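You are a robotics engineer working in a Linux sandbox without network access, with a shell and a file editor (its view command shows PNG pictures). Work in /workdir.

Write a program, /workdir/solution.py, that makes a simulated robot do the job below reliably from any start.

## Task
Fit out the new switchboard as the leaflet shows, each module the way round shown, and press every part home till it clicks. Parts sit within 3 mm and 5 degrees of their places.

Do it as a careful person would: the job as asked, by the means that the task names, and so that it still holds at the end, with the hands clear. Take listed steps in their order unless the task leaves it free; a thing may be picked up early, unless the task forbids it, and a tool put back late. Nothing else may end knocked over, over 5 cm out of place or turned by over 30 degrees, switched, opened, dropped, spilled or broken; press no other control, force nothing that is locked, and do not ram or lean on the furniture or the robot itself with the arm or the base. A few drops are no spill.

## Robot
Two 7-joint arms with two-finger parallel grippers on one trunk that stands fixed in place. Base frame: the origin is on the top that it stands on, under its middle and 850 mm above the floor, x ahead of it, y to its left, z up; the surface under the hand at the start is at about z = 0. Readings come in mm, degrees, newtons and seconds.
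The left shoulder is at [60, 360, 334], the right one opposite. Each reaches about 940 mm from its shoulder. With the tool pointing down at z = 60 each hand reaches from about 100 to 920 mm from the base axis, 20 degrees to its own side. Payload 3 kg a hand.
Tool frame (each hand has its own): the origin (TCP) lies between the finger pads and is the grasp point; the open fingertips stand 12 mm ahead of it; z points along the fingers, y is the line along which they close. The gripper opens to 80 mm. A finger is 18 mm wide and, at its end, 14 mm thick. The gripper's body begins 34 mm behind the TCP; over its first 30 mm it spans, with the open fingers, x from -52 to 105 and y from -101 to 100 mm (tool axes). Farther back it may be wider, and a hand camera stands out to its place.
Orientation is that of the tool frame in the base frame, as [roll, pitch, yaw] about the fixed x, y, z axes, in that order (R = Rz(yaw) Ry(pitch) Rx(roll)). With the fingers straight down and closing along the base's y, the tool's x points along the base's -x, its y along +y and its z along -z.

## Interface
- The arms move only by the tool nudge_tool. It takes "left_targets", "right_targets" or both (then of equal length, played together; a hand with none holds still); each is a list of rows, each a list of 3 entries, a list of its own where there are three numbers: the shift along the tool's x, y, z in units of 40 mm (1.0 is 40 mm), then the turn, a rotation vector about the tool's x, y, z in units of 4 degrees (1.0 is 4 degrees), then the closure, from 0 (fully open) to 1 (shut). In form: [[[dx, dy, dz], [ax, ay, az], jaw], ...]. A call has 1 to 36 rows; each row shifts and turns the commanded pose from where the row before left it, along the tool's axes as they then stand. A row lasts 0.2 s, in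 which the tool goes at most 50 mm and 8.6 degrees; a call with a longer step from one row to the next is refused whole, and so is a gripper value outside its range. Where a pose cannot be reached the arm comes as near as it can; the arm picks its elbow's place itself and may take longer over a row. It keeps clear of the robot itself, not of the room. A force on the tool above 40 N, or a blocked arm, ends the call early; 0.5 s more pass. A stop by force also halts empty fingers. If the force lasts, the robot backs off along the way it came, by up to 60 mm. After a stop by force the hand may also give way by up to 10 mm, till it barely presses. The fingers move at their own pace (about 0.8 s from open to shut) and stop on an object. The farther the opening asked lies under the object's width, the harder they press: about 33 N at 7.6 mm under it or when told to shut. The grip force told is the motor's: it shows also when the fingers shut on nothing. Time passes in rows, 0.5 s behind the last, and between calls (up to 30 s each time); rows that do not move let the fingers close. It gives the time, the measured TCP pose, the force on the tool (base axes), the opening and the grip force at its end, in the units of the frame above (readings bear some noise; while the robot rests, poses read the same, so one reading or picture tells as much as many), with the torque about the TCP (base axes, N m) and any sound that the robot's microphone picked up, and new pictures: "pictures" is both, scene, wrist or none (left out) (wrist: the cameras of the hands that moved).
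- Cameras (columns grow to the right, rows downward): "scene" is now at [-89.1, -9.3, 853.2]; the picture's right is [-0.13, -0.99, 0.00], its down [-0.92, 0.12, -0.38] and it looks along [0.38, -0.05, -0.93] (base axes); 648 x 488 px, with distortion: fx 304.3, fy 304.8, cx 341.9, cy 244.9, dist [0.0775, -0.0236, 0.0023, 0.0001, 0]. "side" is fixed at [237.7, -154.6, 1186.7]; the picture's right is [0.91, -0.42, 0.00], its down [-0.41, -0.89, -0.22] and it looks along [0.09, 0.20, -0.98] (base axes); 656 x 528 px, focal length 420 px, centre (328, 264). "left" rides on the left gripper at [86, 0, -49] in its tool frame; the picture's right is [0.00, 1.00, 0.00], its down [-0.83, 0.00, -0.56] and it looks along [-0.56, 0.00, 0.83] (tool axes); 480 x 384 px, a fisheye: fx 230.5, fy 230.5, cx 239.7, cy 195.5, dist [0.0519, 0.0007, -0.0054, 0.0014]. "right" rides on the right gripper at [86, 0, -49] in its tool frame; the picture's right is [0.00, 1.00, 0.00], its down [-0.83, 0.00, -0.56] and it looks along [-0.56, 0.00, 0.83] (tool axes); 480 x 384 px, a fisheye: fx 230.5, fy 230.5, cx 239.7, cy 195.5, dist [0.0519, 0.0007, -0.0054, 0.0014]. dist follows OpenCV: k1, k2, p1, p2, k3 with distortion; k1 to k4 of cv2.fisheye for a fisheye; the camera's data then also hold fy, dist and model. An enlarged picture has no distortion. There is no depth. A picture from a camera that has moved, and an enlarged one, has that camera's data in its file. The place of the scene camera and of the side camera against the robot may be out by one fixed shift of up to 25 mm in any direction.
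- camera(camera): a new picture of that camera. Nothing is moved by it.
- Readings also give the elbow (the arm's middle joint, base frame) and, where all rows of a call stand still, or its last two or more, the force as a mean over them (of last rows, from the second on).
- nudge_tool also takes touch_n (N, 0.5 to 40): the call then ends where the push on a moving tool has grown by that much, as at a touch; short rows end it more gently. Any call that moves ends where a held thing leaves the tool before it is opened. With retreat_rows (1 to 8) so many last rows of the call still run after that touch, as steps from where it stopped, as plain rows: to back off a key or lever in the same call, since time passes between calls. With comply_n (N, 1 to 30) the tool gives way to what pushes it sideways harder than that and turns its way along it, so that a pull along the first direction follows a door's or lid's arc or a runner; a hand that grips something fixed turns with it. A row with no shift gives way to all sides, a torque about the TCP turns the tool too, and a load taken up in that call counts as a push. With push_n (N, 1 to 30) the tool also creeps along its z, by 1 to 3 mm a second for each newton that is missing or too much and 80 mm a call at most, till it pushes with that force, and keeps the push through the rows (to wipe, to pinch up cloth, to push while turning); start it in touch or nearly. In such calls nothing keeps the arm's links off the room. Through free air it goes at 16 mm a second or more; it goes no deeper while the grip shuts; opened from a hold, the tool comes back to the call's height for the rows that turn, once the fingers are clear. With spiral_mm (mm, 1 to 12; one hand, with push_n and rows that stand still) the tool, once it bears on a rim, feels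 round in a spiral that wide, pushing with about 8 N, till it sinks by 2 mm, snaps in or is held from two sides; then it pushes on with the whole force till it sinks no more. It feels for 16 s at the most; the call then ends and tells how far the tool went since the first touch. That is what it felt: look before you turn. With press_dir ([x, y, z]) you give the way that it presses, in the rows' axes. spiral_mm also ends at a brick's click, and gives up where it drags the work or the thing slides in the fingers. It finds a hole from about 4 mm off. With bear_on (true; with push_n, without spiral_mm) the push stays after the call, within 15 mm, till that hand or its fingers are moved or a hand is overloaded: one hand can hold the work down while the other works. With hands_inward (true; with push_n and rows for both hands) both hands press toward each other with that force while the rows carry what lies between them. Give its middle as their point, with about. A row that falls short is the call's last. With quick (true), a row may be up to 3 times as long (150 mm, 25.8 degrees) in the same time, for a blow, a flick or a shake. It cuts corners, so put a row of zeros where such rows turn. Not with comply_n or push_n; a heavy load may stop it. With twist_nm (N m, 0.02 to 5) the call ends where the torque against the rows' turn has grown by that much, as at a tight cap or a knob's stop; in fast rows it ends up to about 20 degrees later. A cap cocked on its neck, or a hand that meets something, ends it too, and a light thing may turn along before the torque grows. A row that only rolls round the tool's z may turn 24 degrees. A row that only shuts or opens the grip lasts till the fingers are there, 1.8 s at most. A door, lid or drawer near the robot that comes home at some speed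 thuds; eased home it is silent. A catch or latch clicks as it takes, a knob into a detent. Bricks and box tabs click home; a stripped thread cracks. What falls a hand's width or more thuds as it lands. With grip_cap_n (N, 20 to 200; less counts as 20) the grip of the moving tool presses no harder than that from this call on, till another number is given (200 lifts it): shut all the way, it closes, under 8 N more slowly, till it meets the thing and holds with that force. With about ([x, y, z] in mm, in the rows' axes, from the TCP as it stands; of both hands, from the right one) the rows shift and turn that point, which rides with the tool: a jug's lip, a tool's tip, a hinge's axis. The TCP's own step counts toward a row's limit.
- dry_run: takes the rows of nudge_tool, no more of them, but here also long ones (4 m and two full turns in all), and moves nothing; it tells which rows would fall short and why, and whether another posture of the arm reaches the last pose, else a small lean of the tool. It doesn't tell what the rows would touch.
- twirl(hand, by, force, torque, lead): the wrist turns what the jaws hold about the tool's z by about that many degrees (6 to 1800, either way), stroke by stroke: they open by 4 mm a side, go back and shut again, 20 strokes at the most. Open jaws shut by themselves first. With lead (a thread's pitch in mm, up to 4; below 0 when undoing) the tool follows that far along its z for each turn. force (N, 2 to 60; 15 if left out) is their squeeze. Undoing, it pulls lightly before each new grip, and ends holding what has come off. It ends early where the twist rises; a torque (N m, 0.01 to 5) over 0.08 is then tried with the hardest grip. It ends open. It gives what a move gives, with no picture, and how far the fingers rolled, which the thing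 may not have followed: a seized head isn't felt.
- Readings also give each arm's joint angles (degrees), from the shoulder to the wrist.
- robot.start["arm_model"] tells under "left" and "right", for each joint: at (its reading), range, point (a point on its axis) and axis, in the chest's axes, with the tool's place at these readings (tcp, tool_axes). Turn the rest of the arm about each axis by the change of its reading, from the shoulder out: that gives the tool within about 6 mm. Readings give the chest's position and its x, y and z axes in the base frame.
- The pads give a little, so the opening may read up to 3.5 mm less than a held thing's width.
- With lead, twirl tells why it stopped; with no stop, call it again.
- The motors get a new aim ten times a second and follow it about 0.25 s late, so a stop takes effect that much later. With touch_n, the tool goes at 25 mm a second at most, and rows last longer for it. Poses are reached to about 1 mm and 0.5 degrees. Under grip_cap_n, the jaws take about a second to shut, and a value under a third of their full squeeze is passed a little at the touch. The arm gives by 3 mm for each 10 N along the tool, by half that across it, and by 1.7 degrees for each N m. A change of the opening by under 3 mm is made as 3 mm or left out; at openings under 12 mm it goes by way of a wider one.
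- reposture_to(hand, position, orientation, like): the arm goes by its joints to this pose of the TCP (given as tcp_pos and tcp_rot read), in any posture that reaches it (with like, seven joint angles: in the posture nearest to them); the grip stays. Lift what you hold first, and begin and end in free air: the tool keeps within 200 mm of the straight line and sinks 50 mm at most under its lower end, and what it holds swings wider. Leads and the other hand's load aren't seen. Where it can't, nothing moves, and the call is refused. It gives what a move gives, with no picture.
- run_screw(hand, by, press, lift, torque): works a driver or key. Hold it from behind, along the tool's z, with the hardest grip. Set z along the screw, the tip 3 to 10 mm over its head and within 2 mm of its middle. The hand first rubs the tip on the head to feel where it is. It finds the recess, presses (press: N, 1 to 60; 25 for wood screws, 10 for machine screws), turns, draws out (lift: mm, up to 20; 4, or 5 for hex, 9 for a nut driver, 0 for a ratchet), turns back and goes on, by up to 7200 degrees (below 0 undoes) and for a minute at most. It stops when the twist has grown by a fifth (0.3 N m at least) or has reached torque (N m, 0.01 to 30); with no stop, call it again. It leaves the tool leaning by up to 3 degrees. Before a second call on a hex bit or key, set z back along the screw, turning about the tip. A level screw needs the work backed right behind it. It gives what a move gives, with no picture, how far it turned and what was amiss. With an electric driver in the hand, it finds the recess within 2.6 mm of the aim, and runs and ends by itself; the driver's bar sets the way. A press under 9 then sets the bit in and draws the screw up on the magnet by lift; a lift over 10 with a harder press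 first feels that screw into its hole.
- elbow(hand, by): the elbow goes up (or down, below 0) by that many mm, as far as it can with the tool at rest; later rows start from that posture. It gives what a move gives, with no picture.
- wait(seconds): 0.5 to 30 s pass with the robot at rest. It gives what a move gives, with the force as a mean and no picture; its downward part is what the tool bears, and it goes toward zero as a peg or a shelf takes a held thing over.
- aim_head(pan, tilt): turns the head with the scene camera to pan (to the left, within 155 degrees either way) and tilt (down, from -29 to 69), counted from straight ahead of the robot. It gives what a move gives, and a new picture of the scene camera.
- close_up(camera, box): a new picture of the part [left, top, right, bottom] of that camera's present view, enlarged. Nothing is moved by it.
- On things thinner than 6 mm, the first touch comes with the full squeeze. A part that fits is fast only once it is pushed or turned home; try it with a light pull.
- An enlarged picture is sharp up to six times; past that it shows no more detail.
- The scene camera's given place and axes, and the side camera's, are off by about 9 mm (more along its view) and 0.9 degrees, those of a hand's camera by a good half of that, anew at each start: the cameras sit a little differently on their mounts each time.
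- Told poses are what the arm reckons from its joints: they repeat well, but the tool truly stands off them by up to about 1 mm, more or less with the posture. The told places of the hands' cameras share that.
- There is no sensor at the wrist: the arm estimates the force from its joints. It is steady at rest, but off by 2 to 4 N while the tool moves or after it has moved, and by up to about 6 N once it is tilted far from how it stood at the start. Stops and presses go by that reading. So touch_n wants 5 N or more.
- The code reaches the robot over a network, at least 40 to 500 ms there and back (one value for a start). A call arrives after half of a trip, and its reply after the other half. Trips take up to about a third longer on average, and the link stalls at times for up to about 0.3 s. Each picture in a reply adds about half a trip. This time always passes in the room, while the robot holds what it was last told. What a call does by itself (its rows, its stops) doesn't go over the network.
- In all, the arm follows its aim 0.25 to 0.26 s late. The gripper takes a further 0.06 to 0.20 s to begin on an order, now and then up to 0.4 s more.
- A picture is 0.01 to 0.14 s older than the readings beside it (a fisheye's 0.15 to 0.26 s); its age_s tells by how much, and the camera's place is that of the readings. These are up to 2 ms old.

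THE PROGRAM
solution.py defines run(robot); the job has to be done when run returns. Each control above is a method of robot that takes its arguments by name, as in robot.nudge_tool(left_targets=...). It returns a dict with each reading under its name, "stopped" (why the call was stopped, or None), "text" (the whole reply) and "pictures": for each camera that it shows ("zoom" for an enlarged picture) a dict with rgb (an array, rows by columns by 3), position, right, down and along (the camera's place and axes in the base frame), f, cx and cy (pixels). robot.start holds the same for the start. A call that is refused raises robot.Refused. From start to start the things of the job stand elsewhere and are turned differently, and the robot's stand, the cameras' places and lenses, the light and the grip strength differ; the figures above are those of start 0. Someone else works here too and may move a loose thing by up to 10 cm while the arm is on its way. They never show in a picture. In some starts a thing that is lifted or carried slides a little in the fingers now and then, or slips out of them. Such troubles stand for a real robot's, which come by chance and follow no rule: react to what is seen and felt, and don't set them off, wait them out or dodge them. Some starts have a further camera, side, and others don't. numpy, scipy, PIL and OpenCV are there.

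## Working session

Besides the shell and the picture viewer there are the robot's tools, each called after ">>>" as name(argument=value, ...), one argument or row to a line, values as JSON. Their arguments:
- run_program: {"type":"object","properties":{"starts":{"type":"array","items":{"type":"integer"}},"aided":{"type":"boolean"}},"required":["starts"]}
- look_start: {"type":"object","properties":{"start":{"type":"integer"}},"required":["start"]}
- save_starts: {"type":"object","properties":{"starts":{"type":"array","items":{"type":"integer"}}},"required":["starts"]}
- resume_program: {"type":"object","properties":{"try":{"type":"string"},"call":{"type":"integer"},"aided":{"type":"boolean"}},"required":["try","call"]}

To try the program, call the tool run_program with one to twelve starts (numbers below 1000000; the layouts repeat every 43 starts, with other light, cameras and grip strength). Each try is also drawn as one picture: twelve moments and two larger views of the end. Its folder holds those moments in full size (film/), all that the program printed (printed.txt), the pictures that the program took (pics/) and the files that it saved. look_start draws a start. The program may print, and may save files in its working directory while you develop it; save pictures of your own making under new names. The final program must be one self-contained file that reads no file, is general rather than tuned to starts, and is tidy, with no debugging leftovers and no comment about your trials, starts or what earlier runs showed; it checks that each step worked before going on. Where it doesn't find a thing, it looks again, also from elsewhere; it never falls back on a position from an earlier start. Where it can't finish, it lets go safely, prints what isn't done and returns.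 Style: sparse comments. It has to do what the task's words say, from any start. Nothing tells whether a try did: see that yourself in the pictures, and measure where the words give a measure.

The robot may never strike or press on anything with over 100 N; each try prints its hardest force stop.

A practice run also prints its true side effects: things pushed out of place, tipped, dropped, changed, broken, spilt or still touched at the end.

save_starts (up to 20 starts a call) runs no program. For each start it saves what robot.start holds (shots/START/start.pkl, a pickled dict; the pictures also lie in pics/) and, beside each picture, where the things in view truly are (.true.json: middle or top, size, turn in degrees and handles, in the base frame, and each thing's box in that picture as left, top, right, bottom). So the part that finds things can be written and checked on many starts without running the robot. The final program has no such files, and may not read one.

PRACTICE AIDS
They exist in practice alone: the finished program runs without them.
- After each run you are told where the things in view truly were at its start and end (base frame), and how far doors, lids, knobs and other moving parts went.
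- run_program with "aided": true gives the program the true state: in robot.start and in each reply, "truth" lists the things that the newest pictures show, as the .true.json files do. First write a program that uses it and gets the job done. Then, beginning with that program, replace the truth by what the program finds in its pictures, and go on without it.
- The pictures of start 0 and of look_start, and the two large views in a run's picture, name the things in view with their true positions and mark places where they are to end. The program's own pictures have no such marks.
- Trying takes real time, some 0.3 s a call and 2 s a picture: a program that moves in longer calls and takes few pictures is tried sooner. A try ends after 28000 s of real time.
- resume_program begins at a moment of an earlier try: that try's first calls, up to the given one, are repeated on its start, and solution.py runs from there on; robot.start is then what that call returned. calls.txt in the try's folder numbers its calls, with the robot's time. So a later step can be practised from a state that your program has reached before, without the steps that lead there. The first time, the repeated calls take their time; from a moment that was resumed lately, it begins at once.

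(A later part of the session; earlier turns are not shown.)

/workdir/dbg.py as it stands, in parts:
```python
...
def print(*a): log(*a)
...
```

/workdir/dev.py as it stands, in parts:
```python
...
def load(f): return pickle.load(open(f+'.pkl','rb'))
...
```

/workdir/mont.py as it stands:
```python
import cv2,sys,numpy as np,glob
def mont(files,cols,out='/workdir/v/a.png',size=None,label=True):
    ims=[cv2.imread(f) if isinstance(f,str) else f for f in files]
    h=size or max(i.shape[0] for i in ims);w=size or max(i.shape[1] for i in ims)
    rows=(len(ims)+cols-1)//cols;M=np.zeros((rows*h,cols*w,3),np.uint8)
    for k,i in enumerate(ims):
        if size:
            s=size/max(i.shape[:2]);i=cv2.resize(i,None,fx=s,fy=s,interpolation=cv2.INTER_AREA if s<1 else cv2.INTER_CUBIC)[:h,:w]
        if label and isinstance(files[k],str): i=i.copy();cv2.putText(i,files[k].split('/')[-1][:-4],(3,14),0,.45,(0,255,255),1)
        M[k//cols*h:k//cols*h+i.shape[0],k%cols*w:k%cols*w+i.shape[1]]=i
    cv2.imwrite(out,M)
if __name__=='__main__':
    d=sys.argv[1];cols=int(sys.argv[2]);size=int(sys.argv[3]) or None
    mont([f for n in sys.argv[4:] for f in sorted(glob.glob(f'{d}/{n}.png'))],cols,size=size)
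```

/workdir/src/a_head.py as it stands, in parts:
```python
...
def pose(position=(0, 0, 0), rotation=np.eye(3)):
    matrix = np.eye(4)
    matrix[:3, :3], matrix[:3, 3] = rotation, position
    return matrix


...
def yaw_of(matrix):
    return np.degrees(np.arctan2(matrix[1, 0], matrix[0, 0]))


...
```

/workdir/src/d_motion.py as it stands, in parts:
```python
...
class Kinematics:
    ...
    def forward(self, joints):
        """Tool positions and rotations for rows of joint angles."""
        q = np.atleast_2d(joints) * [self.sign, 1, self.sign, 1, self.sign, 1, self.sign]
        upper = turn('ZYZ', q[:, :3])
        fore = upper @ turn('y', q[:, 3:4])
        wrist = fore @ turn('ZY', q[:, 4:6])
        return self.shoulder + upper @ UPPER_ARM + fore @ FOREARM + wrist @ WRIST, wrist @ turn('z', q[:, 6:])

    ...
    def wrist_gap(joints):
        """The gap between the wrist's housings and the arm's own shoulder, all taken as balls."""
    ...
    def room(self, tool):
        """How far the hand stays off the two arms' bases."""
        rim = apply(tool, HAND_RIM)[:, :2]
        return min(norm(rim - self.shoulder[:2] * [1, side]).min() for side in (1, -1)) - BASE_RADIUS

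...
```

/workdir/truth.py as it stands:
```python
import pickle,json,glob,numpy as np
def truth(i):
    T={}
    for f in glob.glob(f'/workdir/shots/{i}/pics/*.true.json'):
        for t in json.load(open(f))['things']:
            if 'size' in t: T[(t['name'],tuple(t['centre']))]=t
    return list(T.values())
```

```bash
cd /workdir && cat src/e_job.py dev.py
```

```text
# ---------------------------------------------------------------- the job

# The leaflet's steps; places are in the case's frame, whose y points to the yellow arrow.
SUNK = 12.5
STEPS = [(kind, flat(*place)) for kind, place in (
    ('black rocker', (-56.25, 32, SUNK)), ('black rocker', (-33.75, 32, SUNK)),
    ('blue bell push', (-11.25, 32, SUNK)), ('blank module', (11.25, 32, SUNK)),
    ('fan regulator', (45, 32, SUNK)),
    ('white outlet', (-45, -32, SUNK)), ('black rocker', (-11.25, -32, SUNK)),
    ('red lamp rocker', (11.25, -32, SUNK)), ('grey outlet', (45, -32, SUNK)),
    ('cover plate', (0, 0, 36)),
    ('knob', (45, 32, 47)),
    ('green cap', (-45, -32, 35.3)), ('orange cap', (45, -32, 35.3)))]


@dataclass
class Grip:
    """Where a part is taken: its width there, the TCP's height over its foot, the tool's yaws against it."""
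    width: float
    height: float
    yaws: tuple


NARROW, WIDE, TAB = Grip(21.7, 37, (90, 270)), Grip(44, 37, QUARTERS), Grip(13.8, 26, (90, 270))
GRIPS = {'black rocker': NARROW, 'blue bell push': NARROW, 'red lamp rocker': NARROW, 'blank module': NARROW,
         'fan regulator': WIDE, 'white outlet': WIDE, 'grey outlet': WIDE, 'green cap': TAB, 'orange cap': TAB,
         'knob': Grip(25, 18, tuple(range(0, 360, 30))), 'cover plate': Grip(18, 15, (0, 180))}
PARKING = {'left': pointing_down((380, 500, 380), 180), 'right': pointing_down((280, -620, 400), 135)}
WINDOWS = {'case': [(265, -50, 130), (265, -230, 130), (265, 130, 130)],
           'cover plate': [(300, -385, 130), (300, -540, 130), (300, -230, 130)],
           'small': [(305, y, 100) for y in (150, 300, 450, 0, 580, -150)]}


def square(x, y, half, z):
    return np.array([(x + a * half, y + b * half, z) for a in (-1, 1) for b in (-1, 1)])


def corners(kind, place):
    blocks = SHAPES[kind].blocks
    return apply(place, np.stack(np.meshgrid(*np.c_[blocks[:, 0].min(0), blocks[:, 1].max(0)]), -1).reshape(-1, 3))


def upright(place):
    return flat(*place[:3, 3], yaw_of(place))


class Job:
    def __init__(self, robot):
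        self.robot = robot
        self.arms = {side: Arm(robot, side) for side in ('left', 'right')}
        self.arm = None
        self.seen, self.fitted = [], []
        self.case = None

    def use(self, side):
        """Only one arm at a time is out over the work."""
        if self.arm is not self.arms[side]:
            other = self.arms['right' if side == 'left' else 'left']
            other.travel(PARKING[other.side])
            self.arm = self.arms[side]
            if not self.arm.calibrated:
                self.calibrate()

    # ---- finding things

    def note(self, view, kinds, window):
        """Brings what is known of a window of the counter up to date."""
        found = [sighting for sighting in recognise(view, kinds, window)
                 if not any(apart(sighting.place, self.case @ seat) < 20 for _, seat in self.fitted)]
        self.seen = found + [old for old in self.seen if not (
            old.kind in kinds and np.abs(old.place[:2, 3] - window[:2]).max() < window[2] - 8
            or any(apart(old.place, new.place) < 20 for new in found))]
        return found

    def survey(self, kinds, window, yaw=0):
        x, y, half = window
        self.arm.travel(pointing_down((max(x + 40, 345), y, 220), yaw))
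        return self.note(self.arm.look(square(x, y, half + (25 if half < 120 else 60), 30)), kinds, window)

    def find_case(self):
        for yaw in (0, 40, -40):
            for window in WINDOWS['case']:
                found = self.survey(['case'], window, yaw)
                if found:
                    self.case = found[0].place
                    return
        raise Trouble('the case is nowhere to be seen')

    def calibrate(self):
        """Finds how the hand's camera sits on its mount, from views of the case from three sides."""
        arm, board = self.arm, assembly(self.fitted)
        for attempt in range(4):
            if self.case is None or attempt:
                self.find_case()
            views = []
            for yaw, back, z in ((90, 10, 150), (0, 30, 125), (-90, 20, 110)):
                yaw += yaw_of(self.case) + 25 * attempt
                arm.travel(pointing_down(apply(flat(*self.case[:2, 3], z, yaw), (-back, 0, 0)), yaw))
                view = arm.look(corners('case', self.case))
                place, _ = fit(view, board, self.case, [16, 16, 0, 0, 0, 2], [99, 99, 0, 0, 0, 9])
                place, _ = fit(view, board, place, [4, 4, 8, 0, 0, 1], [99, 99, 9, 2, 2, 9])
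                place, borne = fit(view, board, place, [1, 1, 1, 0, 0, 0], [99, 99, 9, 2, 2, 9])
                views.append((view.told, np.linalg.inv(view.camera) @ place, borne.mean()))

            def misfit(values):
                case = flat(*values[6:8], 0, values[8])
                return np.concatenate([*(twist_between(case, twisted(told, values[:6]) @ seen) * [1, 1, 1, 2, 2, 2]
                                         for told, seen, _ in views), values[:6] * [0.1, 0.1, 0.1, 1, 1, 1]])

            result = least_squares(misfit, np.r_[arm.mount, self.case[:2, 3], yaw_of(self.case)])
            log('calib', result.x, [round(v[2], 2) for v in views], np.abs(result.fun[:-6]).max())
            if np.abs(result.fun[:-6]).max() < 1.5 and min(support for _, _, support in views) > FAIR:
                arm.mount, arm.calibrated = result.x[:6], True
                self.case = flat(*result.x[6:8], 0, result.x[8])
                return
        raise Trouble(f'the {arm.side} camera cannot be calibrated')

    def finger_room(self, part, tool):
        """The free space beside the fingers when they lie against the part."""
        room, back = 30, np.linalg.inv(tool)
        for other in self.seen:
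            if apart(other.place, part.place) > 20 and other.kind in SMALL_PARTS:
                x, y, z = apply(back @ other.place, SHAPES[other.kind].edges.reshape(-1, 3)).T
                beside = (z < FINGER_REACH + 2) & (np.abs(x) < 11)
                room = min([room, *(np.abs(y[beside]) - GRIPS[part.kind].width / 2 - 14)])
        return room

    def choose_grip(self, part, seat):
        """The tool pose that takes the part most easily, and its cost."""
        grip, kinematics, options = GRIPS[part.kind], self.arm.kinematics, []
        for yaw in grip.yaws:
            for slide in (0, 10, -10, 20, -20, 30, -30, 40, -40, 50, -50) if part.kind == 'cover plate' else (0,):
                hold = pointing_down((slide, 0, grip.height), yaw)
                tool = part.place @ hold
                cost = (kinematics.ease(tool) + kinematics.ease(shifted(tool, (0, 0, 28)))
                        + kinematics.ease(self.case @ seat @ hold) + 100 * abs(slide)
                        + 100 * max(0, 8 - self.finger_room(part, tool)) ** 2
                        + 0.3 * abs(wrap(yaw_of(tool) - yaw_of(self.arm.aim))))
                options.append((cost, tool))
        return min(options, key=lambda option: option[0])

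    def approach(self, kind, seat):
        """Brings the hand over a part of this kind, as a fresh close look shows it; gives the part and the grip."""
        kinds = SMALL_PARTS if kind in SMALL_PARTS else [kind]
        searches = [(window, yaw) for yaw in (0, 40, -40) for window in WINDOWS.get(kind, WINDOWS['small'])]
        for _ in range(len(searches) + 8):
            options = [(*self.choose_grip(part, seat), part) for part in self.seen if part.kind == kind]
            options = [option for option in options if option[0] < np.inf]
            if not options:
                if not searches:
                    break
                self.survey(kinds, *searches.pop(0))
                continue
            _, tool, part = min(options, key=lambda option: option[0])
            hover = shifted(tool, (0, 0, (70 if kind in SMALL_PARTS else 75) - tool[2, 3]))
            self.arm.travel(hover)
            x, y = part.place[:2, 3]
            view = self.arm.look(square(x, y, 50, 25) if kind in SMALL_PARTS else corners(kind, part.place))
            for part in self.note(view, kinds, (x, y, 42)):
                if part.kind == kind:
                    cost, tool = self.choose_grip(part, seat)
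                    log('close', kind, part.place[:3, 3], round(yaw_of(part.place), 1), 'sup %.2f ev %.0f cost %.0f' % (part.support, part.evidence, cost))
                    if cost < np.inf and apart(tool, hover) < 8 and abs(wrap(yaw_of(tool) - yaw_of(hover))) < 15:
                        return part, tool
        raise Trouble(f'no {kind} is to be seen within reach')

    # ---- handling

    def lower(self, goal, gap, **options):
        """Goes down to the goal, making up for the arm's lag from gap mm above it; ends at a touch."""
        arm = self.arm
        above = shifted(goal, (0, 0, gap))
        if arm.nudge(above, pace=5, touch_n=9):
            return 'early'
        lag = (arm.tool[:3, 3] - above[:3, 3]) * [1, 1, 0]
        stopped = arm.nudge(shifted(goal, -lag), pace=2, touch_n=9)
        log('lower lag', lag[:2], 'end', arm.tool[:3, 3] - goal[:3, 3], arm.reading('wrist_force'), stopped and stopped[:40], heard(arm.reply))
        return stopped

    def pick(self, kind, seat):
        arm, grip = self.arm, GRIPS[kind]
        part, tool = self.approach(kind, seat)
        hover = shifted(tool, (0, 0, arm.aim[2, 3] - tool[2, 3]))
        arm.nudge(hover, opening=grip.width + np.clip(self.finger_room(part, tool), 4, 12))
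        arm.nudge()
        if self.lower(tool, SHAPES[kind].top + FINGER_REACH + 3 - grip.height) and arm.tool[2, 3] > tool[2, 3] + 2:
            arm.nudge(hover)
            raise Trouble(f'the fingers met something beside the {kind}')
        arm.nudge(opening=0)
        log('gripped', arm.reading('width'), arm.reading('gripper_force'))
        if not -3.5 < arm.reading('width') - grip.width < 1.5:
            arm.nudge(opening=grip.width + 6)
            arm.nudge(hover)
            raise Trouble(f'the {kind} is not between the fingers')
        self.seen.remove(part)
        arm.held = kind, np.linalg.inv(arm.tool) @ part.place
        arm.nudge(hover, pace=6)

    def sight_seat(self, kind, seat):
        """From above the seat: where the held part hangs, and where the seat is."""
        arm, shape = self.arm, SHAPES[kind]
        held = arm.tool @ arm.held[1]
        view = arm.look(np.vstack([corners(kind, held), square(*(self.case @ seat)[:2, 3], 50, 36)]))
        held, borne = fit(view, shape, held, [2.5, 2.5, 2.5, 0, 0, 0], [2, 2, 1, 0.5, 0.5, 0 if kind == 'knob' else 1])
        log('held', twist_between(arm.tool @ arm.held[1], held), round(borne.mean(), 2))
        if borne.mean() < FAIR:
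            raise Trouble(f'the {kind} is not where it was held')
        arm.held = kind, np.linalg.inv(arm.tool) @ held
        case, borne = fit(view, assembly(self.fitted), self.case, [3, 3, 0, 0, 0, 1], [3, 3, 0, 0, 0, 1], [(held, shape.solids)])
        log('case', twist_between(self.case, case)[[0, 1, 5]], round(borne.mean(), 2))
        show(view, [(shape, held), (assembly(self.fitted), case)])
        if borne.mean() < FAIR:
            raise Trouble('the case is not where it was')
        self.case = case

    def place(self, kind, seat):
        arm = self.arm
        lift = max(SHAPES[other].top + place[2, 3] for other, place in [('case', np.eye(4)), *self.fitted]) + 5 - seat[2, 3]

        def goal(above):
            return shifted(self.case @ seat, (0, 0, above)) @ np.linalg.inv(arm.held[1])

        arm.travel(pointing_down(goal(lift)[:3, 3], yaw_of(goal(lift))), 150 if kind == 'cover plate' else CARRY_HEIGHT)
        for _ in range(3):
            self.sight_seat(kind, seat)
            off = apart(goal(lift), arm.tool)
            arm.nudge(goal(lift))
            if off < 2:
                break
        entry = {'cover plate': 16, 'knob': 10, 'green cap': 13, 'orange cap': 13}.get(kind, 26)
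        depth = max(0, 50.5 + FINGER_REACH - goal(0)[2, 3]) if entry > 13 else -1
        self.lower(goal(depth), entry - depth)
        log('depth', arm.tool[2, 3] - goal(0)[2, 3])
        show(arm.look(square(*(self.case @ seat)[:2, 3], 40, 45)), [])
        arm.nudge(opening=GRIPS[kind].width + 7)
        log('released', heard(arm.reply))
        arm.held = None
        arm.nudge(shifted(arm.aim, (0, 0, 25)), pace=6)

    def inspect(self, kind, seat):
        arm, shape = self.arm, SHAPES[kind]
        view = arm.look(np.vstack([corners(kind, self.case @ seat), square(*(self.case @ seat)[:2, 3], 45, 40)]))
        board = assembly(self.fitted)
        place, borne = fit(view, shape, self.case @ seat @ flat(0, 0, 4), [2, 2, 8, 0, 0, 0], [1, 1, 5, 1, 1, 0 if kind == 'knob' else 1], [(self.case, board.solids)])
        self.case, _ = fit(view, board, self.case, [3, 3, 0, 0, 0, 1], [3, 3, 0, 0, 0, 1], [(place, shape.solids)])
        log('inspect', twist_between(self.case @ seat, place), round(borne.mean(), 2))
        show(view, [(shape, place)])

    def press(self, kind, seat):
        arm, grip = self.arm, GRIPS[kind]
        top = FACE if grip is WIDE else SHAPES[kind].top
        spot = self.case @ seat @ flat(4 if grip is NARROW else 0, 0, top + FINGER_REACH)
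        yaw = yaw_of(arm.aim)
        if kind == 'cover plate':
            yaw = min((yaw_of(spot) + 90, yaw_of(spot) - 90), key=lambda yaw: arm.kinematics.ease(pointing_down(spot[:3, 3], yaw)))
            arm.travel(pointing_down(spot[:3, 3] + (0, 0, 25), yaw))
        home = pointing_down(spot[:3, 3], yaw)
        hover = shifted(home, (0, 0, 22))
        arm.nudge(hover, opening=14 if grip is WIDE else 0)
        arm.nudge()
        rest = arm.reading('wrist_force')[2]
        self.lower(shifted(home, (0, 0, -2)), 16)
        for _ in range(14):
            force = arm.reading('wrist_force')[2] - rest
            log('  press', round(arm.tool[2, 3] - home[2, 3], 1), round(force, 1), heard(arm.reply))
            if heard(arm.reply) or force > 31:
                break
            arm.nudge(shifted(arm.aim, (0, 0, -1.5)))
        arm.nudge(shifted(hover, (0, 0, 5)), pace=8)
        arm.nudge(opening=80)

    def run(self):
        self.use('left')
        for window in WINDOWS['small'][:3]:
            self.survey(SMALL_PARTS, window)
        log([(s.kind, s.place[:2, 3].round().tolist(), round(yaw_of(s.place)), round(s.support, 2)) for s in self.seen])
        for kind, seat in STEPS:
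            log('=====', kind, self.arm.reply['time'])
            self.use('right' if kind == 'cover plate' else 'left')
            self.pick(kind, seat)
            self.place(kind, seat)
            self.inspect(kind, seat)
            self.press(kind, seat)
            self.inspect(kind, seat)
            self.fitted.append((kind, seat))
        self.arm.travel(PARKING[self.arm.side])


def heard(reply):
    return [line for line in reply['text'].split('\n') if 'heard' in line]


def run(robot):
    Job(robot).run()
import pickle,glob,sys,time
for f in ('a_head','b_shapes','c_vision'): exec(open(f'/workdir/src/{f}.py').read())
from mont import mont
np.set_printoptions(precision=2,suppress=True,linewidth=200)
def load(f): return pickle.load(open(f+'.pkl','rb'))
def hand_blocks(w):
    return np.array([block(20,15.5,-10,13,y=s*(w/2+7.4)) for s in (1,-1)]+[block(24,33,-40,-8,y=s*(w/2+16)) for s in (1,-1)]+[block(87,202,-100,-33,x=-8.5)],float)
def view_of(p,k):
    return View(p,np.array(k,float),[(pose(p['tcp'],p['R']),hand_blocks(p.get('width',80)))])
def draw(v,items,scale=1,rgb=None,thin=1):
    im=np.clip(v.image,0,255).astype(np.uint8)[:,:,::-1].copy() if rgb is None else rgb[:,:,::-1].copy()
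    im=cv2.resize(im,None,fx=scale,fy=scale,interpolation=cv2.INTER_CUBIC)
    for shape,T in items:
        c=Contour(v,shape,T,1)
        if not c.count: continue
        w=c.nearest(c.moves(T),.35)[1]
        for e,wi in zip(v.project(apply(T,shape.edges[c.shown])),w):
            m=e.mean(0);e=(m+(e-m)*.6+.5)*scale-.5
            cv2.line(im,tuple((e[0]*16).astype(int)),tuple((e[1]*16).astype(int)),(0,255,0) if wi>.4 else (255,0,255),1,cv2.LINE_AA,4)
    return im

NAME={'switchboard case':'case','white outlet module':'white outlet','grey outlet module':'grey outlet','black fan knob':'knob','green safety cap':'green cap','orange safety cap':'orange cap'}
def things(dd): return [(NAME.get(t['name'],t['name']),flat(*t['centre'][:2],t['foot_top_z'][0],t['yaw'])) for t in pickle.load(open(dd+'/truth.pk','rb')) if NAME.get(t['name'],t['name']) in SHAPES]
```

```bash
cd /workdir && cat runs/014_start3/log.txt | head -120; echo; head -50 runs/014_start9/log.txt; ls runs/014_start3 runs/014_start9; tail -20 runs/014_start3/calls.txt
```

```text
[v001]
[v002]
[v003]
[v004]
calib [ -0.26  -1.22  -5.77  -0.41   0.26   0.14 259.02  11.43  20.25] [0.74, 0.84, 0.83] 0.34289561609243197
[v005]
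[v006]
[v007]
[('black rocker', [238.0, 416.0], -90, 0.68), ('red lamp rocker', [238.0, 376.0], -91, 0.61), ('grey outlet', [312.0, 396.0], -90, 0.57), ('green cap', [380.0, 395.0], -90, 0.36), ('black rocker', [239.0, 336.0], -90, 0.72), ('black rocker', [239.0, 257.0], -90, 0.71), ('fan regulator', [313.0, 316.0], -90, 0.82), ('white outlet', [312.0, 236.0], -90, 0.63), ('blue bell push', [239.0, 217.0], -90, 0.61), ('blank module', [239.0, 297.0], -90, 0.87), ('knob', [378.0, 315.0], 45, 0.43), ('orange cap', [380.0, 236.0], -97, 0.33), ('blank module', [266.0, 47.0], 20, 0.38), ('case', [262.0, 12.0], 20, 0.44)]
===== black rocker 45.5
[v008]
close black rocker [237.68 415.35   4.  ] -90.3 sup 0.84 ev 44 cost 1540
lower lag [-0.58 -0.25] end [ 0.72 -0.15  0.3 ] [-0.1  0.7  1.2] None []
gripped 21.0 35.7
REFUSED [-114.    9.  149.  168.  152.  -13.  -28.] [248. 283. 110.] it found no way there; nothing moved
[v009]
held [ 0.01  1.76 -3.22 -0.07 -0.   -0.33] 0.74
case [-0.25 -0.85 -0.11] 0.8
[v010]
held [-0.4  -1.   -1.15  0.51  0.09  0.04] 0.77
case [ 0.5  -0.15  0.35] 0.75
lower lag [-0.19  0.35] end [ 0.11 -0.55  0.7 ] [-0.3  0.4  4.9] None []
depth 8.936423573057482
[v011]
released []
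[v012]
inspect [ 0.09  1.35  8.9  -0.34 -0.2   0.17] 0.78
lower lag [0.08 0.21] end [-0.32  0.51  8.7 ] [0.2 0.5 0.4] stopped in row 7 (left hand): the force  []
  press 6.7 -0.5 []
  press 6.5 1.3 []
  press 6.5 5.6 []
  press 6.5 11.4 []
  press 5.6 12.3 []
  press 4.5 13.3 []
  press 2.1 9.3 []
  press 0.8 11.5 []
  press 0.8 14.1 []
  press 0.7 19.5 []
  press 0.7 22.6 []
  press 0.6 27.7 []
  press -0.8 32.3 ['heard: snap']
[v013]
inspect [-0.05  0.76  0.04 -0.06  0.02  0.05] 0.9
===== black rocker 125.9
[v014]
close black rocker [239.15 256.28   4.  ] -90.4 sup 0.82 ev 42 cost 1516
lower lag [-0.25 -0.38] end [-0.15  0.02  0.6 ] [-0.3  0.8  2.6] None []
gripped 21.0 36.0
[v015]
held [ 0.1   0.89  0.31  0.2  -0.13 -0.02] 0.79
case [0.05 0.98 0.06] 0.78
lower lag [0.39 0.2 ] end [-0.31 -0.2   1.6 ] [-0.1  2.6  5.4] None []
depth 14.411291807753237
[v016]
released []
[v017]
inspect [-0.29 -2.21 13.43  0.54  0.19 -0.02] 0.5
lower lag [-0.46  0.2 ] end [0.24 0.   9.3 ] [-0.5  1.7  0.6] stopped in row 7 (left hand): the force  []
  press 7.3 -0.1 []
  press 7.0 1.9 []
  press 7.0 5.7 []
  press 6.3 11.5 []
  press 5.7 12.3 []
  press 3.4 9.9 []
  press 2.7 11.3 []
  press 2.6 14.6 []
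  press 0.8 15.3 []
  press 0.7 17.2 []
  press 0.7 22.8 []
  press 0.6 25.6 []
  press 0.5 30.8 []
  press -0.4 30.4 ['heard: snap']
[v018]
inspect [ 0.02 -0.75  0.62 -0.2  -0.08 -0.21] 0.9
===== blue bell push 182.4
[v019]
close blue bell push [237.9  215.61   4.  ] -90.3 sup 0.84 ev 43 cost 119
lower lag [0.1  0.09] end [-0.   -0.61  0.4 ] [-0.1  0.9  0.9] None []
gripped 21.0 35.8
[v020]
held [ 0.45  0.43 -0.04  0.    0.01 -0.1 ] 0.81
case [ 0.05 -0.57 -0.21] 0.76
lower lag [-0.24  0.23] end [-0.14  0.03  1.8 ] [-1.5  1.9  5.9] None []
depth 14.557780034247862
[v021]
released []
[v022]
inspect [-0.09 -0.22 14.14 -0.78 -0.03  0.24] 0.87
lower lag [-0.31  0.22] end [-0.51  0.82  8.7 ] [0.2 1.9 1.4] stopped in row 7 (left hand): the force  []
  press 6.7 0.8 []
  press 6.7 3.0 []
  press 6.6 6.8 []
  press 6.6 12.5 []
  press 5.6 12.9 []
  press 5.6 17.9 []
  press 3.7 15.1 []
  press 1.1 12.8 []
  press 0.7 15.1 []
  press 0.7 20.5 []
  press 0.6 23.3 []
  press 0.5 28.8 []
  press 0.4 31.9 []
[v023]
inspect [-0.19  1.55  0.87 -0.55  0.15  0.05] 0.75
===== blank module 239.6
[v024]
[v025]
close blank module [238.01 295.81   4.  ] 89.6 sup 0.92 ev 24 cost 1559
lower lag [-0.11 -0.51] end [0.09 0.69 0.4 ] [-0.2  1.9  0.6] None []
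gripped 21.0 36.1
[v026]
held [ 0.51  0.68  0.04  0.23  0.12 -0.11] 0.64
case [-0.39  0.26  0.28] 0.68
lower lag [ 0.01 -0.03] end [-0.09  0.27  1.7 ] [-1.4  1.9  5.5] None []
depth 14.332705139977293
[v027]
released []
[v028]
inspect [-0.04 -1.55 14.94  1.78  0.03  0.08] 0.6
lower lag [-0.37 -0.81] end [0.13 0.09 9.2 ] [0.2 1.4 1.6] stopped in row 8 (left hand): the force  []

[v001]
[v002]
[v003]
[v004]
calib [  2.82   2.47   4.1   -0.06  -0.43  -0.33 291.09 -48.57 110.95] [0.75, 0.85, 0.8] 0.2535807062137002
[v005]
[v006]
[v007]
[('black rocker', [247.0, 416.0], -95, 0.56), ('red lamp rocker', [244.0, 376.0], -94, 0.52), ('grey outlet', [311.0, 387.0], -112, 0.45), ('green cap', [387.0, 387.0], 87, 0.4), ('knob', [210.0, 415.0], 83, 0.33), ('black rocker', [241.0, 336.0], -94, 0.63), ('black rocker', [235.0, 257.0], -94, 0.6), ('blank module', [238.0, 297.0], -94, 0.73), ('blue bell push', [232.0, 217.0], -94, 0.56), ('fan regulator', [313.0, 312.0], -94, 0.59), ('white outlet', [308.0, 232.0], -94, 0.39), ('knob', [378.0, 307.0], 45, 0.4), ('case', [294.0, -48.0], 111, 0.52)]
===== black rocker 48.5
[v008]
close black rocker [235.97 257.11   4.  ] -93.9 sup 0.81 ev 42 cost 1563
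lower lag [ 0.23 -0.01] end [-0.07 -0.11 -0.1 ] [-0.8  0.5  2.1] None []
gripped 21.0 30.1
REFUSED [ 51.   9.   7. 155. -18.  -0.  54.] [276. -38. 110.] it found no way there; nothing moved
[v009]
held [ 1.17 -0.28 -0.39  0.06  0.08 -0.06] 0.79
case [ 0.36  0.11 -0.24] 0.76
lower lag [ 0.01 -0.32] end [ 0.11 -0.22  2.  ] [-0.6  2.   5.8] None []
depth 14.614021178593504
[v010]
released []
[v011]
inspect [-0.49 -0.15 14.23 -0.64  0.08  0.3 ] 0.87
lower lag [-0.3  -0.35] end [ 0.   -0.55  9.5 ] [-0.2  0.3  2.2] stopped in row 7 (left hand): the force  []
  press 7.5 1.0 []
  press 7.2 2.6 []
  press 7.2 5.6 []
  press 7.2 11.4 []
  press 6.9 12.9 []
  press 6.6 15.0 []
  press 5.2 16.3 []
  press 2.2 11.2 []
  press 1.4 13.9 []
  press 1.3 18.2 []
  press 1.3 21.0 []
  press 1.2 25.8 []
  press 1.1 27.1 []
  press -0.1 31.2 ['heard: snap']
[v012]
inspect [-0.23  0.43 -0.06 -0.18 -0.09  0.3 ] 0.92
===== black rocker 128.6
REFUSED [ -53.    9.   49.  164.  146.  -12. -156.] [247. 416.  70.] it found no way there; nothing moved
REFUSED [ -69.   11.   69.  167.  129.  -13. -134.] [247. 416.  70.] it found no way there; nothing moved
REFUSED [ -52.    6.   42.  162.  163.  -14. -178.] [247. 416.  81.] it found no way there; nothing moved
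REFUSED [ -81.   16.   84.  172.  111.  -17. -114.] [247. 416.  70.] it found no way there; nothing moved
REFUSED [ 119.  -10. -121.  165.  138.  -13. -146.] [247. 416.  70.] it found no way there; nothing moved
REFUSED [  94.  -14.  -94.  168.  126.  -18. -132.] [247. 416.  81.] it found no way there; nothing moved
REFUSED [ 119.   -7. -127.  162.  157.  -14. -170.] [247. 416.  81.] it found no way there; nothing moved
REFUSED [  97.  -18.  -95.  173.  107.  -19. -110.] [247. 416.  70.] it found no way there; nothing moved
runs/014_start3:
calls.txt
film
film.png
log.txt
pics
printed.txt
solution.py
v001.pkl
v001.png
v002.pkl
v002.png
v003.pkl
v003.png
v004.pkl
v004.png
v005.pkl
v005.png
v006.pkl
v006.png
v007.pkl
v007.png
v008.pkl
v008.png
v009.pkl
v009.png
v010.pkl
v010.png
v011.pkl
v011.png
v012.pkl
v012.png
v013.pkl
v013.png
v014.pkl
v014.png
v015.pkl
v015.png
v016.pkl
v016.png
v017.pkl
v017.png
v018.pkl
v018.png
v019.pkl
v019.png
v020.pkl
v020.png
v021.pkl
v021.png
v022.pkl
v022.png
v023.pkl
v023.png
v024.pkl
v024.png
v025.pkl
v025.png
v026.pkl
v026.png
v027.pkl
v027.png
v028.pkl
v028.png
v029.pkl
v029.png
v030.pkl
v030.png
v031.pkl
v031.png
v032.pkl
v032.png
v033.pkl
v033.png
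v034.pkl
v034.png
v035.pkl
v035.png
v036.pkl
v036.png
v037.pkl
v037.png
v038.pkl
v038.png
v039.pkl
v039.png
v040.pkl
v040.png
v041.pkl
v041.png

runs/014_start9:
calls.txt
film
film.png
log.txt
pics
printed.txt
solution.py
v001.pkl
v001.png
v002.pkl
v002.png
v003.pkl
v003.png
v004.pkl
v004.png
v005.pkl
v005.png
v006.pkl
v006.png
v007.pkl
v007.png
v008.pkl
v008.png
v009.pkl
v009.png
v010.pkl
v010.png
v011.pkl
v011.png
v012.pkl
v012.png
293 397.4 s nudge_tool
294 398.2 s nudge_tool
295 399.1 s nudge_tool
296 399.9 s nudge_tool
297 400.8 s nudge_tool
298 402.4 s nudge_tool
299 403.9 s nudge_tool
300 404.0 s close_up
301 406.0 s reposture_to
302 408.0 s reposture_to
303 410.1 s reposture_to
304 412.0 s reposture_to
305 413.7 s reposture_to
306 414.7 s reposture_to
307 416.3 s reposture_to
308 416.4 s close_up
309 419.4 s nudge_tool
310 420.3 s nudge_tool
311 421.2 s nudge_tool
312 422.1 s nudge_tool
```

View /workdir/runs/014_start3/v041.png

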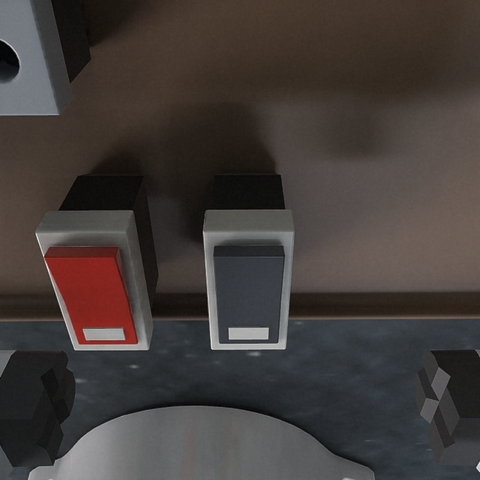

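```bash
cd /workdir && cat runs/014_start3/printed.txt | tail -20; ls runs/014_start3/film runs/014_start3/pics | head -30; sed -n 120,150p runs/014_start3/log.txt; cat t_plan.py; cat kin.py | head -40
```

```text
EXC Trouble('the fingers met something beside the black rocker')
runs/014_start3/film:
00_0s.png
01_25s.png
02_51s.png
03_75s.png
04_99s.png
05_124s.png
06_147s.png
07_183s.png
08_229s.png
09_283s.png
10_354s.png
11_422s.png

runs/014_start3/pics:
000_left.json
000_left.png
000_right.json
000_right.png
000_scene.json
000_scene.png
000_side.json
000_side.png
012_zoom.json
012_zoom.png
017_zoom.json
017_zoom.png
021_zoom.json
021_zoom.png
025_zoom.json
lower lag [-0.37 -0.81] end [0.13 0.09 9.2 ] [0.2 1.4 1.6] stopped in row 8 (left hand): the force  []
  press 7.2 0.7 []
  press 7.1 2.9 []
  press 7.1 6.1 []
  press 7.1 11.7 []
  press 7.0 14.2 []
  press 5.1 12.9 []
  press 2.8 9.9 []
  press 2.0 14.1 []
  press 0.4 11.7 ['heard: snap']
[v029]
inspect [-0.05  0.63 -0.51  0.16  0.07  0.11] 0.95
===== fan regulator 300.7
[v030]
close fan regulator [312.42 316.55   4.  ] -90.3 sup 0.81 ev 45 cost 108
lower lag [-0.12  0.15] end [0.28 0.45 0.5 ] [-0.5  1.7  1.7] None []
gripped 43.4 36.4
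[v031]
held [ 1.22  0.76  0.07 -0.11 -0.24 -0.09] 0.82
case [-0.23 -0.49 -0.12] 0.73
lower lag [-0.14  0.48] end [ 0.16 -0.02  0.5 ] [0.5 1.9 1.8] None []
depth 12.966668429633806
[v032]
released []
[v033]
inspect [-0.23  0.17  1.28  0.18  0.06  0.1 ] 0.85
lower lag [ 0.22 -0.24] end [ 0.42 -0.04  2.8 ] [0.7 0.8 1.4] stopped in row 9 (left hand): the force  []
  press 0.8 1.4 []
  press 0.7 6.2 []
  press 0.6 8.8 []
  press 0.6 11.5 []
from dev import *
from truth import truth
exec(open('src/d_motion.py').read())
D=pointing_down;import os;ALL=int(os.environ.get('ALL',0))
SL={'blue bell push':(-11.25,32),'blank module':(11.25,32),'fan regulator':(45,32),'white outlet module':(-45,-32),'red lamp rocker':(11.25,-32),'grey outlet module':(45,-32),'black rocker':(-56.25,32),'black fan knob':(45,32),'green safety cap':(-45,-32),'orange safety cap':(45,-32)}
for s in map(int,sys.argv[1:]):
    st=pickle.load(open(f'shots/{s}/start.pkl','rb'));T=truth(s);out=[];t0=time.time()
    K=Kinematics(st,'left');q=np.array(st['left_joint angles'])
    def go(g,hang=110):
        global q
        p,R=K.forward(q);r=K.plan(q,pose(p[0],R[0]),g,hang)
        out.append(str(len(r)) if r else 'FAIL%s%d'%(g[:3,3].round(),yaw_of(g)))
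        if r: q=r[-1]
    c=[t for t in T if t['name']=='switchboard case'][0];C=flat(*c['centre'][:2],0,c['yaw'])
    for y in (420,220,20): go(D([350,y,220],0))
    for t in T*ALL:
        if t['name'] in SL:
            x,y,_=t['centre'];off=90 if x<350 else -90
            if 270<x<350: off=min((0,90,180,270),key=lambda o:K.ease(D([x,y,41],t['yaw']+o))+K.ease(D([x,y,70],t['yaw']+o)))
            go(D([x,y,66],t['yaw']+off));go(D(apply(C,[*SL[t['name']],85]),c['yaw']+off))
    K=Kinematics(st,'right');q=np.array(st['right_joint angles']);out.append('|')
    go(D([280,-620,400],135));go(D([350,-400,220],0));go(D([*c['centre'][:2],150],c['yaw']))
    t=[t for t in T if t['name']=='cover plate'][0];x,y,_=t['centre'];x=max(x,266)
    go(D([x,y,60],t['yaw']));go(D([*c['centre'][:2],80],c['yaw']),150)
    print(s,'%.0fs'%(time.time()-t0),*out)
import numpy as np
from scipy.spatial.transform import Rotation as Ro
def rot(axis,deg): return Ro.from_euler(axis,deg,degrees=True).as_matrix()
LIM=np.array([[-164,164],[-99,99],[-164,164],[6,174],[-164,164],[-33,179],[-209,119.]])
class Kin:
    def __init__(s,start,side):
        s.sign=1 if side=='right' else -1
        s.S=np.array(start['chest position'])+start['arm_model'][side]['point'][0]
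    def fk(s,q):
        g=s.sign
        R3=rot('ZYZ',[g*q[0],q[1],g*q[2]]);R4=R3@rot('y',q[3]);R6=R4@rot('ZY',[g*q[4],q[5]])
        E=s.S+R3@[82.5,0,316];W=E+R4@[-82.5,0,384]
        return W+R6@[-88,0,207],R6@rot('z',g*q[6]),E,W
    def ik(s,p,R,step=3):
        g=s.sign;q7=np.arange(LIM[6,0]+1,LIM[6,1],step)
        R6=R@rot('z',-g*q7[:,None]);v=p-R6@[-88,0,207]-s.S;d=np.linalg.norm(v,axis=1)
        l1,l2=np.hypot(82.5,316),np.hypot(82.5,384)
        with np.errstate(invalid='ignore'):
            q4=np.arctan2(82.5,316)+np.arctan2(82.5,384)+np.arccos((d*d-l1*l1-l2*l2)/(2*l1*l2))
            a=82.5*np.cos(q4)-316*np.sin(q4)-82.5;b=82.5*np.sin(q4)+316*np.cos(q4)+384
            v6=np.einsum('nji,nj->ni',R6,v);t=np.arcsin(-g*v6[:,1]/a)
        ok=np.isfinite(t);out=[np.zeros((0,7))]
        if ok.any():
            R6,v6,a,b,t,q4,q7=(x[ok] for x in (R6,v6,a,b,t,q4,q7))
            for q5 in (t,np.where(t>0,np.pi,-np.pi)-t):
                q6=(np.arctan2(a*np.cos(q5),b)-np.arctan2(v6[:,0],v6[:,2])+1.5)%(2*np.pi)-1.5
                R3=R6@Ro.from_euler('YZY',np.c_[q4,g*q5,q6]).inv().as_matrix()
                e=np.c_[np.arctan2(R3[:,1,2],R3[:,0,2]),np.arccos(np.clip(R3[:,2,2],-1,1)),np.arctan2(R3[:,2,1],-R3[:,2,0])]
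                for f in (e,e*[1,-1,1]-np.pi*np.sign(e)*[1,0,1]):
                    out.append(np.c_[np.degrees(np.c_[f*[g,1,g],q4,q5,q6]),q7])
        Q=np.vstack(out)
        return Q[((Q>LIM[:,0])&(Q<LIM[:,1])).all(1)]
```

View /workdir/runs/014_start3/film.png

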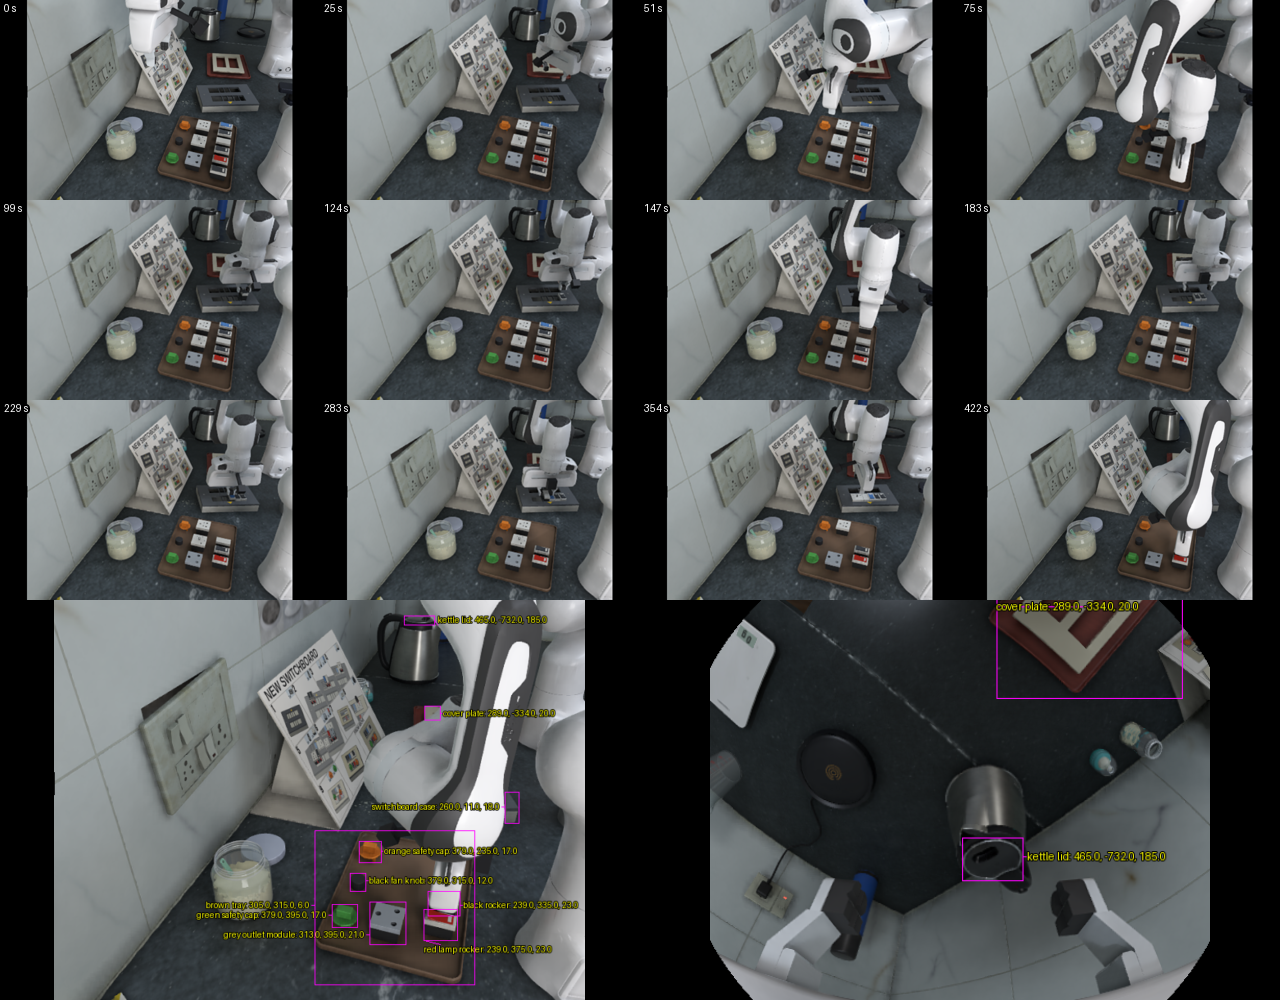

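```bash
cd /workdir && cat > solution.py <<'EOF'
def run(robot):
    s=robot.start
    print(list(s.keys()))
    print(s['left_tcp_pos'],s['left_tcp_rot'],s['left_joint angles'],s['left_wrist_force'],s['left_width'])
    j=1-s['left_width']/80
    r=robot.nudge_tool(left_targets=[[[0,0,5/40],[0,0,0],j]]*3,touch_n=9)
    print(r['text'][:900])
    for i in range(3):
        r=robot.nudge_tool(left_targets=[[[0,0,2/40],[0,0,0],j]]*2)
        print(r['stopped'],r['left_tcp_pos'],r['left_joint angles'],r['left_wrist_force'])
EOF
python3 - <<'EOF'
import pickle
exec(open('/workdir/dev.py').read())
exec(open('/workdir/src/d_motion.py').read())
st=pickle.load(open('/workdir/shots/9/start.pkl','rb'))
K=Kinematics(st,'left')
for q in ([-53,9,49,164,146,-12,-156],[-114,9,149,168,152,-13,-28],[51,9,7,155,-18,0,54]):
    p,R=K.forward(np.array(q,float));T=pose(p[0],R[0]);print(p,yaw_of(T),np.degrees(np.arccos(-R[0,2,2])),K.room(T),K.wrist_gap(np.array([q],float)))
EOF
```

```text
[[246.1  415.33  69.34]] 174.94486372322976 0.12710023081175487 3.196176800041215 [55.99]
[[247.   281.41 109.68]] -90.16501297029362 8.299835723632828 0.8647878565719367 [18.]
[[274.34 -41.41 111.99]] 159.37189607123207 16.10211709340847 189.07337542822296 [161.38]
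```

>>> resume_program(
  try="014_start3",
  call=310,
)

```text
start 3: the program ran to its end; ended at 425 s after 4 calls; force stops 0; side effects: none; picture: runs/015_start3/film.png
truly, at the start (base frame, mm): switchboard case middle [260.0, 10.0, 18.0], turned 20.0 degrees; black rocker middle [239.0, 335.0, 23.0], turned -90.0 degrees; black rocker middle [239.0, 415.0, 23.0], turned -90.0 degrees; blue bell push middle [239.0, 215.0, 23.0], turned -90.0 degrees; blank module middle [239.0, 295.0, 21.0], turned -90.0 degrees; fan regulator middle [313.0, 315.0, 25.0], turned -90.0 degrees; white outlet module middle [313.0, 235.0, 21.0], turned -90.0 degrees; black rocker middle [239.0, 255.0, 23.0], turned -90.0 degrees; red lamp rocker middle [239.0, 375.0, 23.0], turned -90.0 degrees; grey outlet module middle [313.0, 395.0, 21.0], turned -90.0 degrees; black fan knob middle [379.0, 315.0, 12.0], turned -90.0 degrees; green safety cap middle [379.0, 395.0, 17.0], turned -90.0 degrees; cover plate middle [289.0, -334.0, 20.0], turned -80.0 degrees; orange safety cap middle [379.0, 235.0, 17.0], turned -90.0 degrees; switchboard leaflet middle [549.0, -33.0, 133.0], turned -90.0 degrees; ceiling light switch middle [638.0, 374.0, 265.0], turned to 7.0 degrees (shut -7.0, open 7.0)
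truly, at the end (base frame, mm): switchboard case middle [260.0, 11.0, 18.0], turned 20.0 degrees; black rocker middle [239.0, 335.0, 23.0], turned -90.0 degrees; black rocker middle [196.0, 22.0, 31.0], turned 20.0 degrees; blue bell push middle [239.0, 37.0, 32.0], turned 20.0 degrees; blank module middle [260.0, 45.0, 30.0], turned -160.0 degrees; fan regulator middle [291.0, 57.0, 33.0], turned 20.0 degrees; white outlet module middle [229.0, -34.0, 29.0], turned 20.0 degrees; black rocker middle [217.0, 30.0, 31.0], turned 20.0 degrees; red lamp rocker middle [239.0, 375.0, 23.0], turned -90.0 degrees; grey outlet module middle [313.0, 395.0, 21.0], turned -90.0 degrees; black fan knob middle [379.0, 315.0, 12.0], turned -90.0 degrees; green safety cap middle [379.0, 395.0, 17.0], turned -90.0 degrees; cover plate middle [289.0, -334.0, 20.0], turned -80.0 degrees; orange safety cap middle [379.0, 235.0, 17.0], turned -90.0 degrees; brown tray middle [305.0, 315.0, 6.0], turned -90.0 degrees; kettle lid middle [465.0, -732.0, 185.0], turned to -0.0 degrees (shut 0.0, open 80.0)
truly, parts that move: ceiling light switch turns from -7 (shut) to 7 (open) degrees: 7 at the start, 7 to 7 on the way, 7 at the end; sink light switch turns from -7 (shut) to 7 (open) degrees: -7 at the start, -7 to -7 on the way, -7 at the end; right socket switch turns from -7 (shut) to 7 (open) degrees: -7 at the start, -7 to -7 on the way, -7 at the end; kettle lid turns from 0 (shut) to 80 (open) degrees: -0 at the start, -0 to -0 on the way, -0 at the end
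['stopped', 'text', 'time', 'left_tcp_pos', 'left_tcp_rot', 'left_wrist_force', 'left_mean force', 'left_torque', 'left_width', 'left_gripper_force', 'left_joint angles', 'left_elbow', 'right_tcp_pos', 'right_tcp_rot', 'right_wrist_force', 'right_mean force', 'right_torque', 'right_width', 'right_gripper_force', 'right_joint angles', 'right_elbow', "left joints allow a turn about the tool's z of", 'chest position', 'chest axes', 'pictures', 'arm_model']
[237.6, 335.4, 69.8] [180.0, 0.2, -0.4] [51.7, 7.9, -59.2, 167.4, -142.0, -11.1, -45.1] [-0.3, 1.2, -0.5] 26.5
time: 421.9
left_tcp_pos: [237.9, 335.1, 68.9]
left_tcp_rot: [180.0, 0.2, -0.3]
left_wrist_force: [-0.6, 1.3, -0.7]
left_torque: [-0.13, 0.0, -0.16]
left_width: 26.5
left_gripper_force: 0.0
left_joint angles: [50.9, 7.9, -58.6, 167.5, -141.4, -10.9, -45.9]
left_elbow: [168.8, 336.9, 640.9]
right_tcp_pos: [280.6, -619.8, 399.7]
right_tcp_rot: [179.8, 0.1, 135.2]
right_wrist_force: [0.7, 0.8, -0.4]
right_torque: [-0.32, 0.2, -0.09]
right_width: 80.0
right_gripper_force: 0.1
right_joint angles: [-37.4, -40.6, -10.0, 145.3, -6.5, 74.9, 1.4]
right_elbow: [-63.2, -284.1, 626.9]
left joints allow a turn about the tool's z of: [50.0, 0.0]
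chest position: [0.1, 0.1, 334.0]
chest axes: [[1.0, 0.0, 0.0], [0.0, 1.0, 0.0], [0.0, 0.0, 1.0]]
stops so far: 1
stopped in row 2 (left hand): the arm was blocked (arm near the robot's body); the commanded pose is now the measured one
None [237.9, 335.3, 65.0] [45.7, 8.2, -54.6, 168.0, -137.8, -9.9, -50.8] [-0.5, 1.3, 0.2]
stopped in row 2 (left hand): the arm was blocked (arm near the robot's body); the commanded pose is now the measured one [238.6, 335.1, 63.1] [42.8, 8.2, -52.5, 168.3, -136.0, -9.4, -53.3] [-0.5, 1.5, -0.2]
stopped in row 1 (left hand): the arm was blocked (arm near the robot's body); the commanded pose is now the measured one [238.2, 335.2, 63.0] [43.0, 8.3, -52.6, 168.3, -136.0, -9.5, -53.2] [-0.5, 1.5, -0.2]
```

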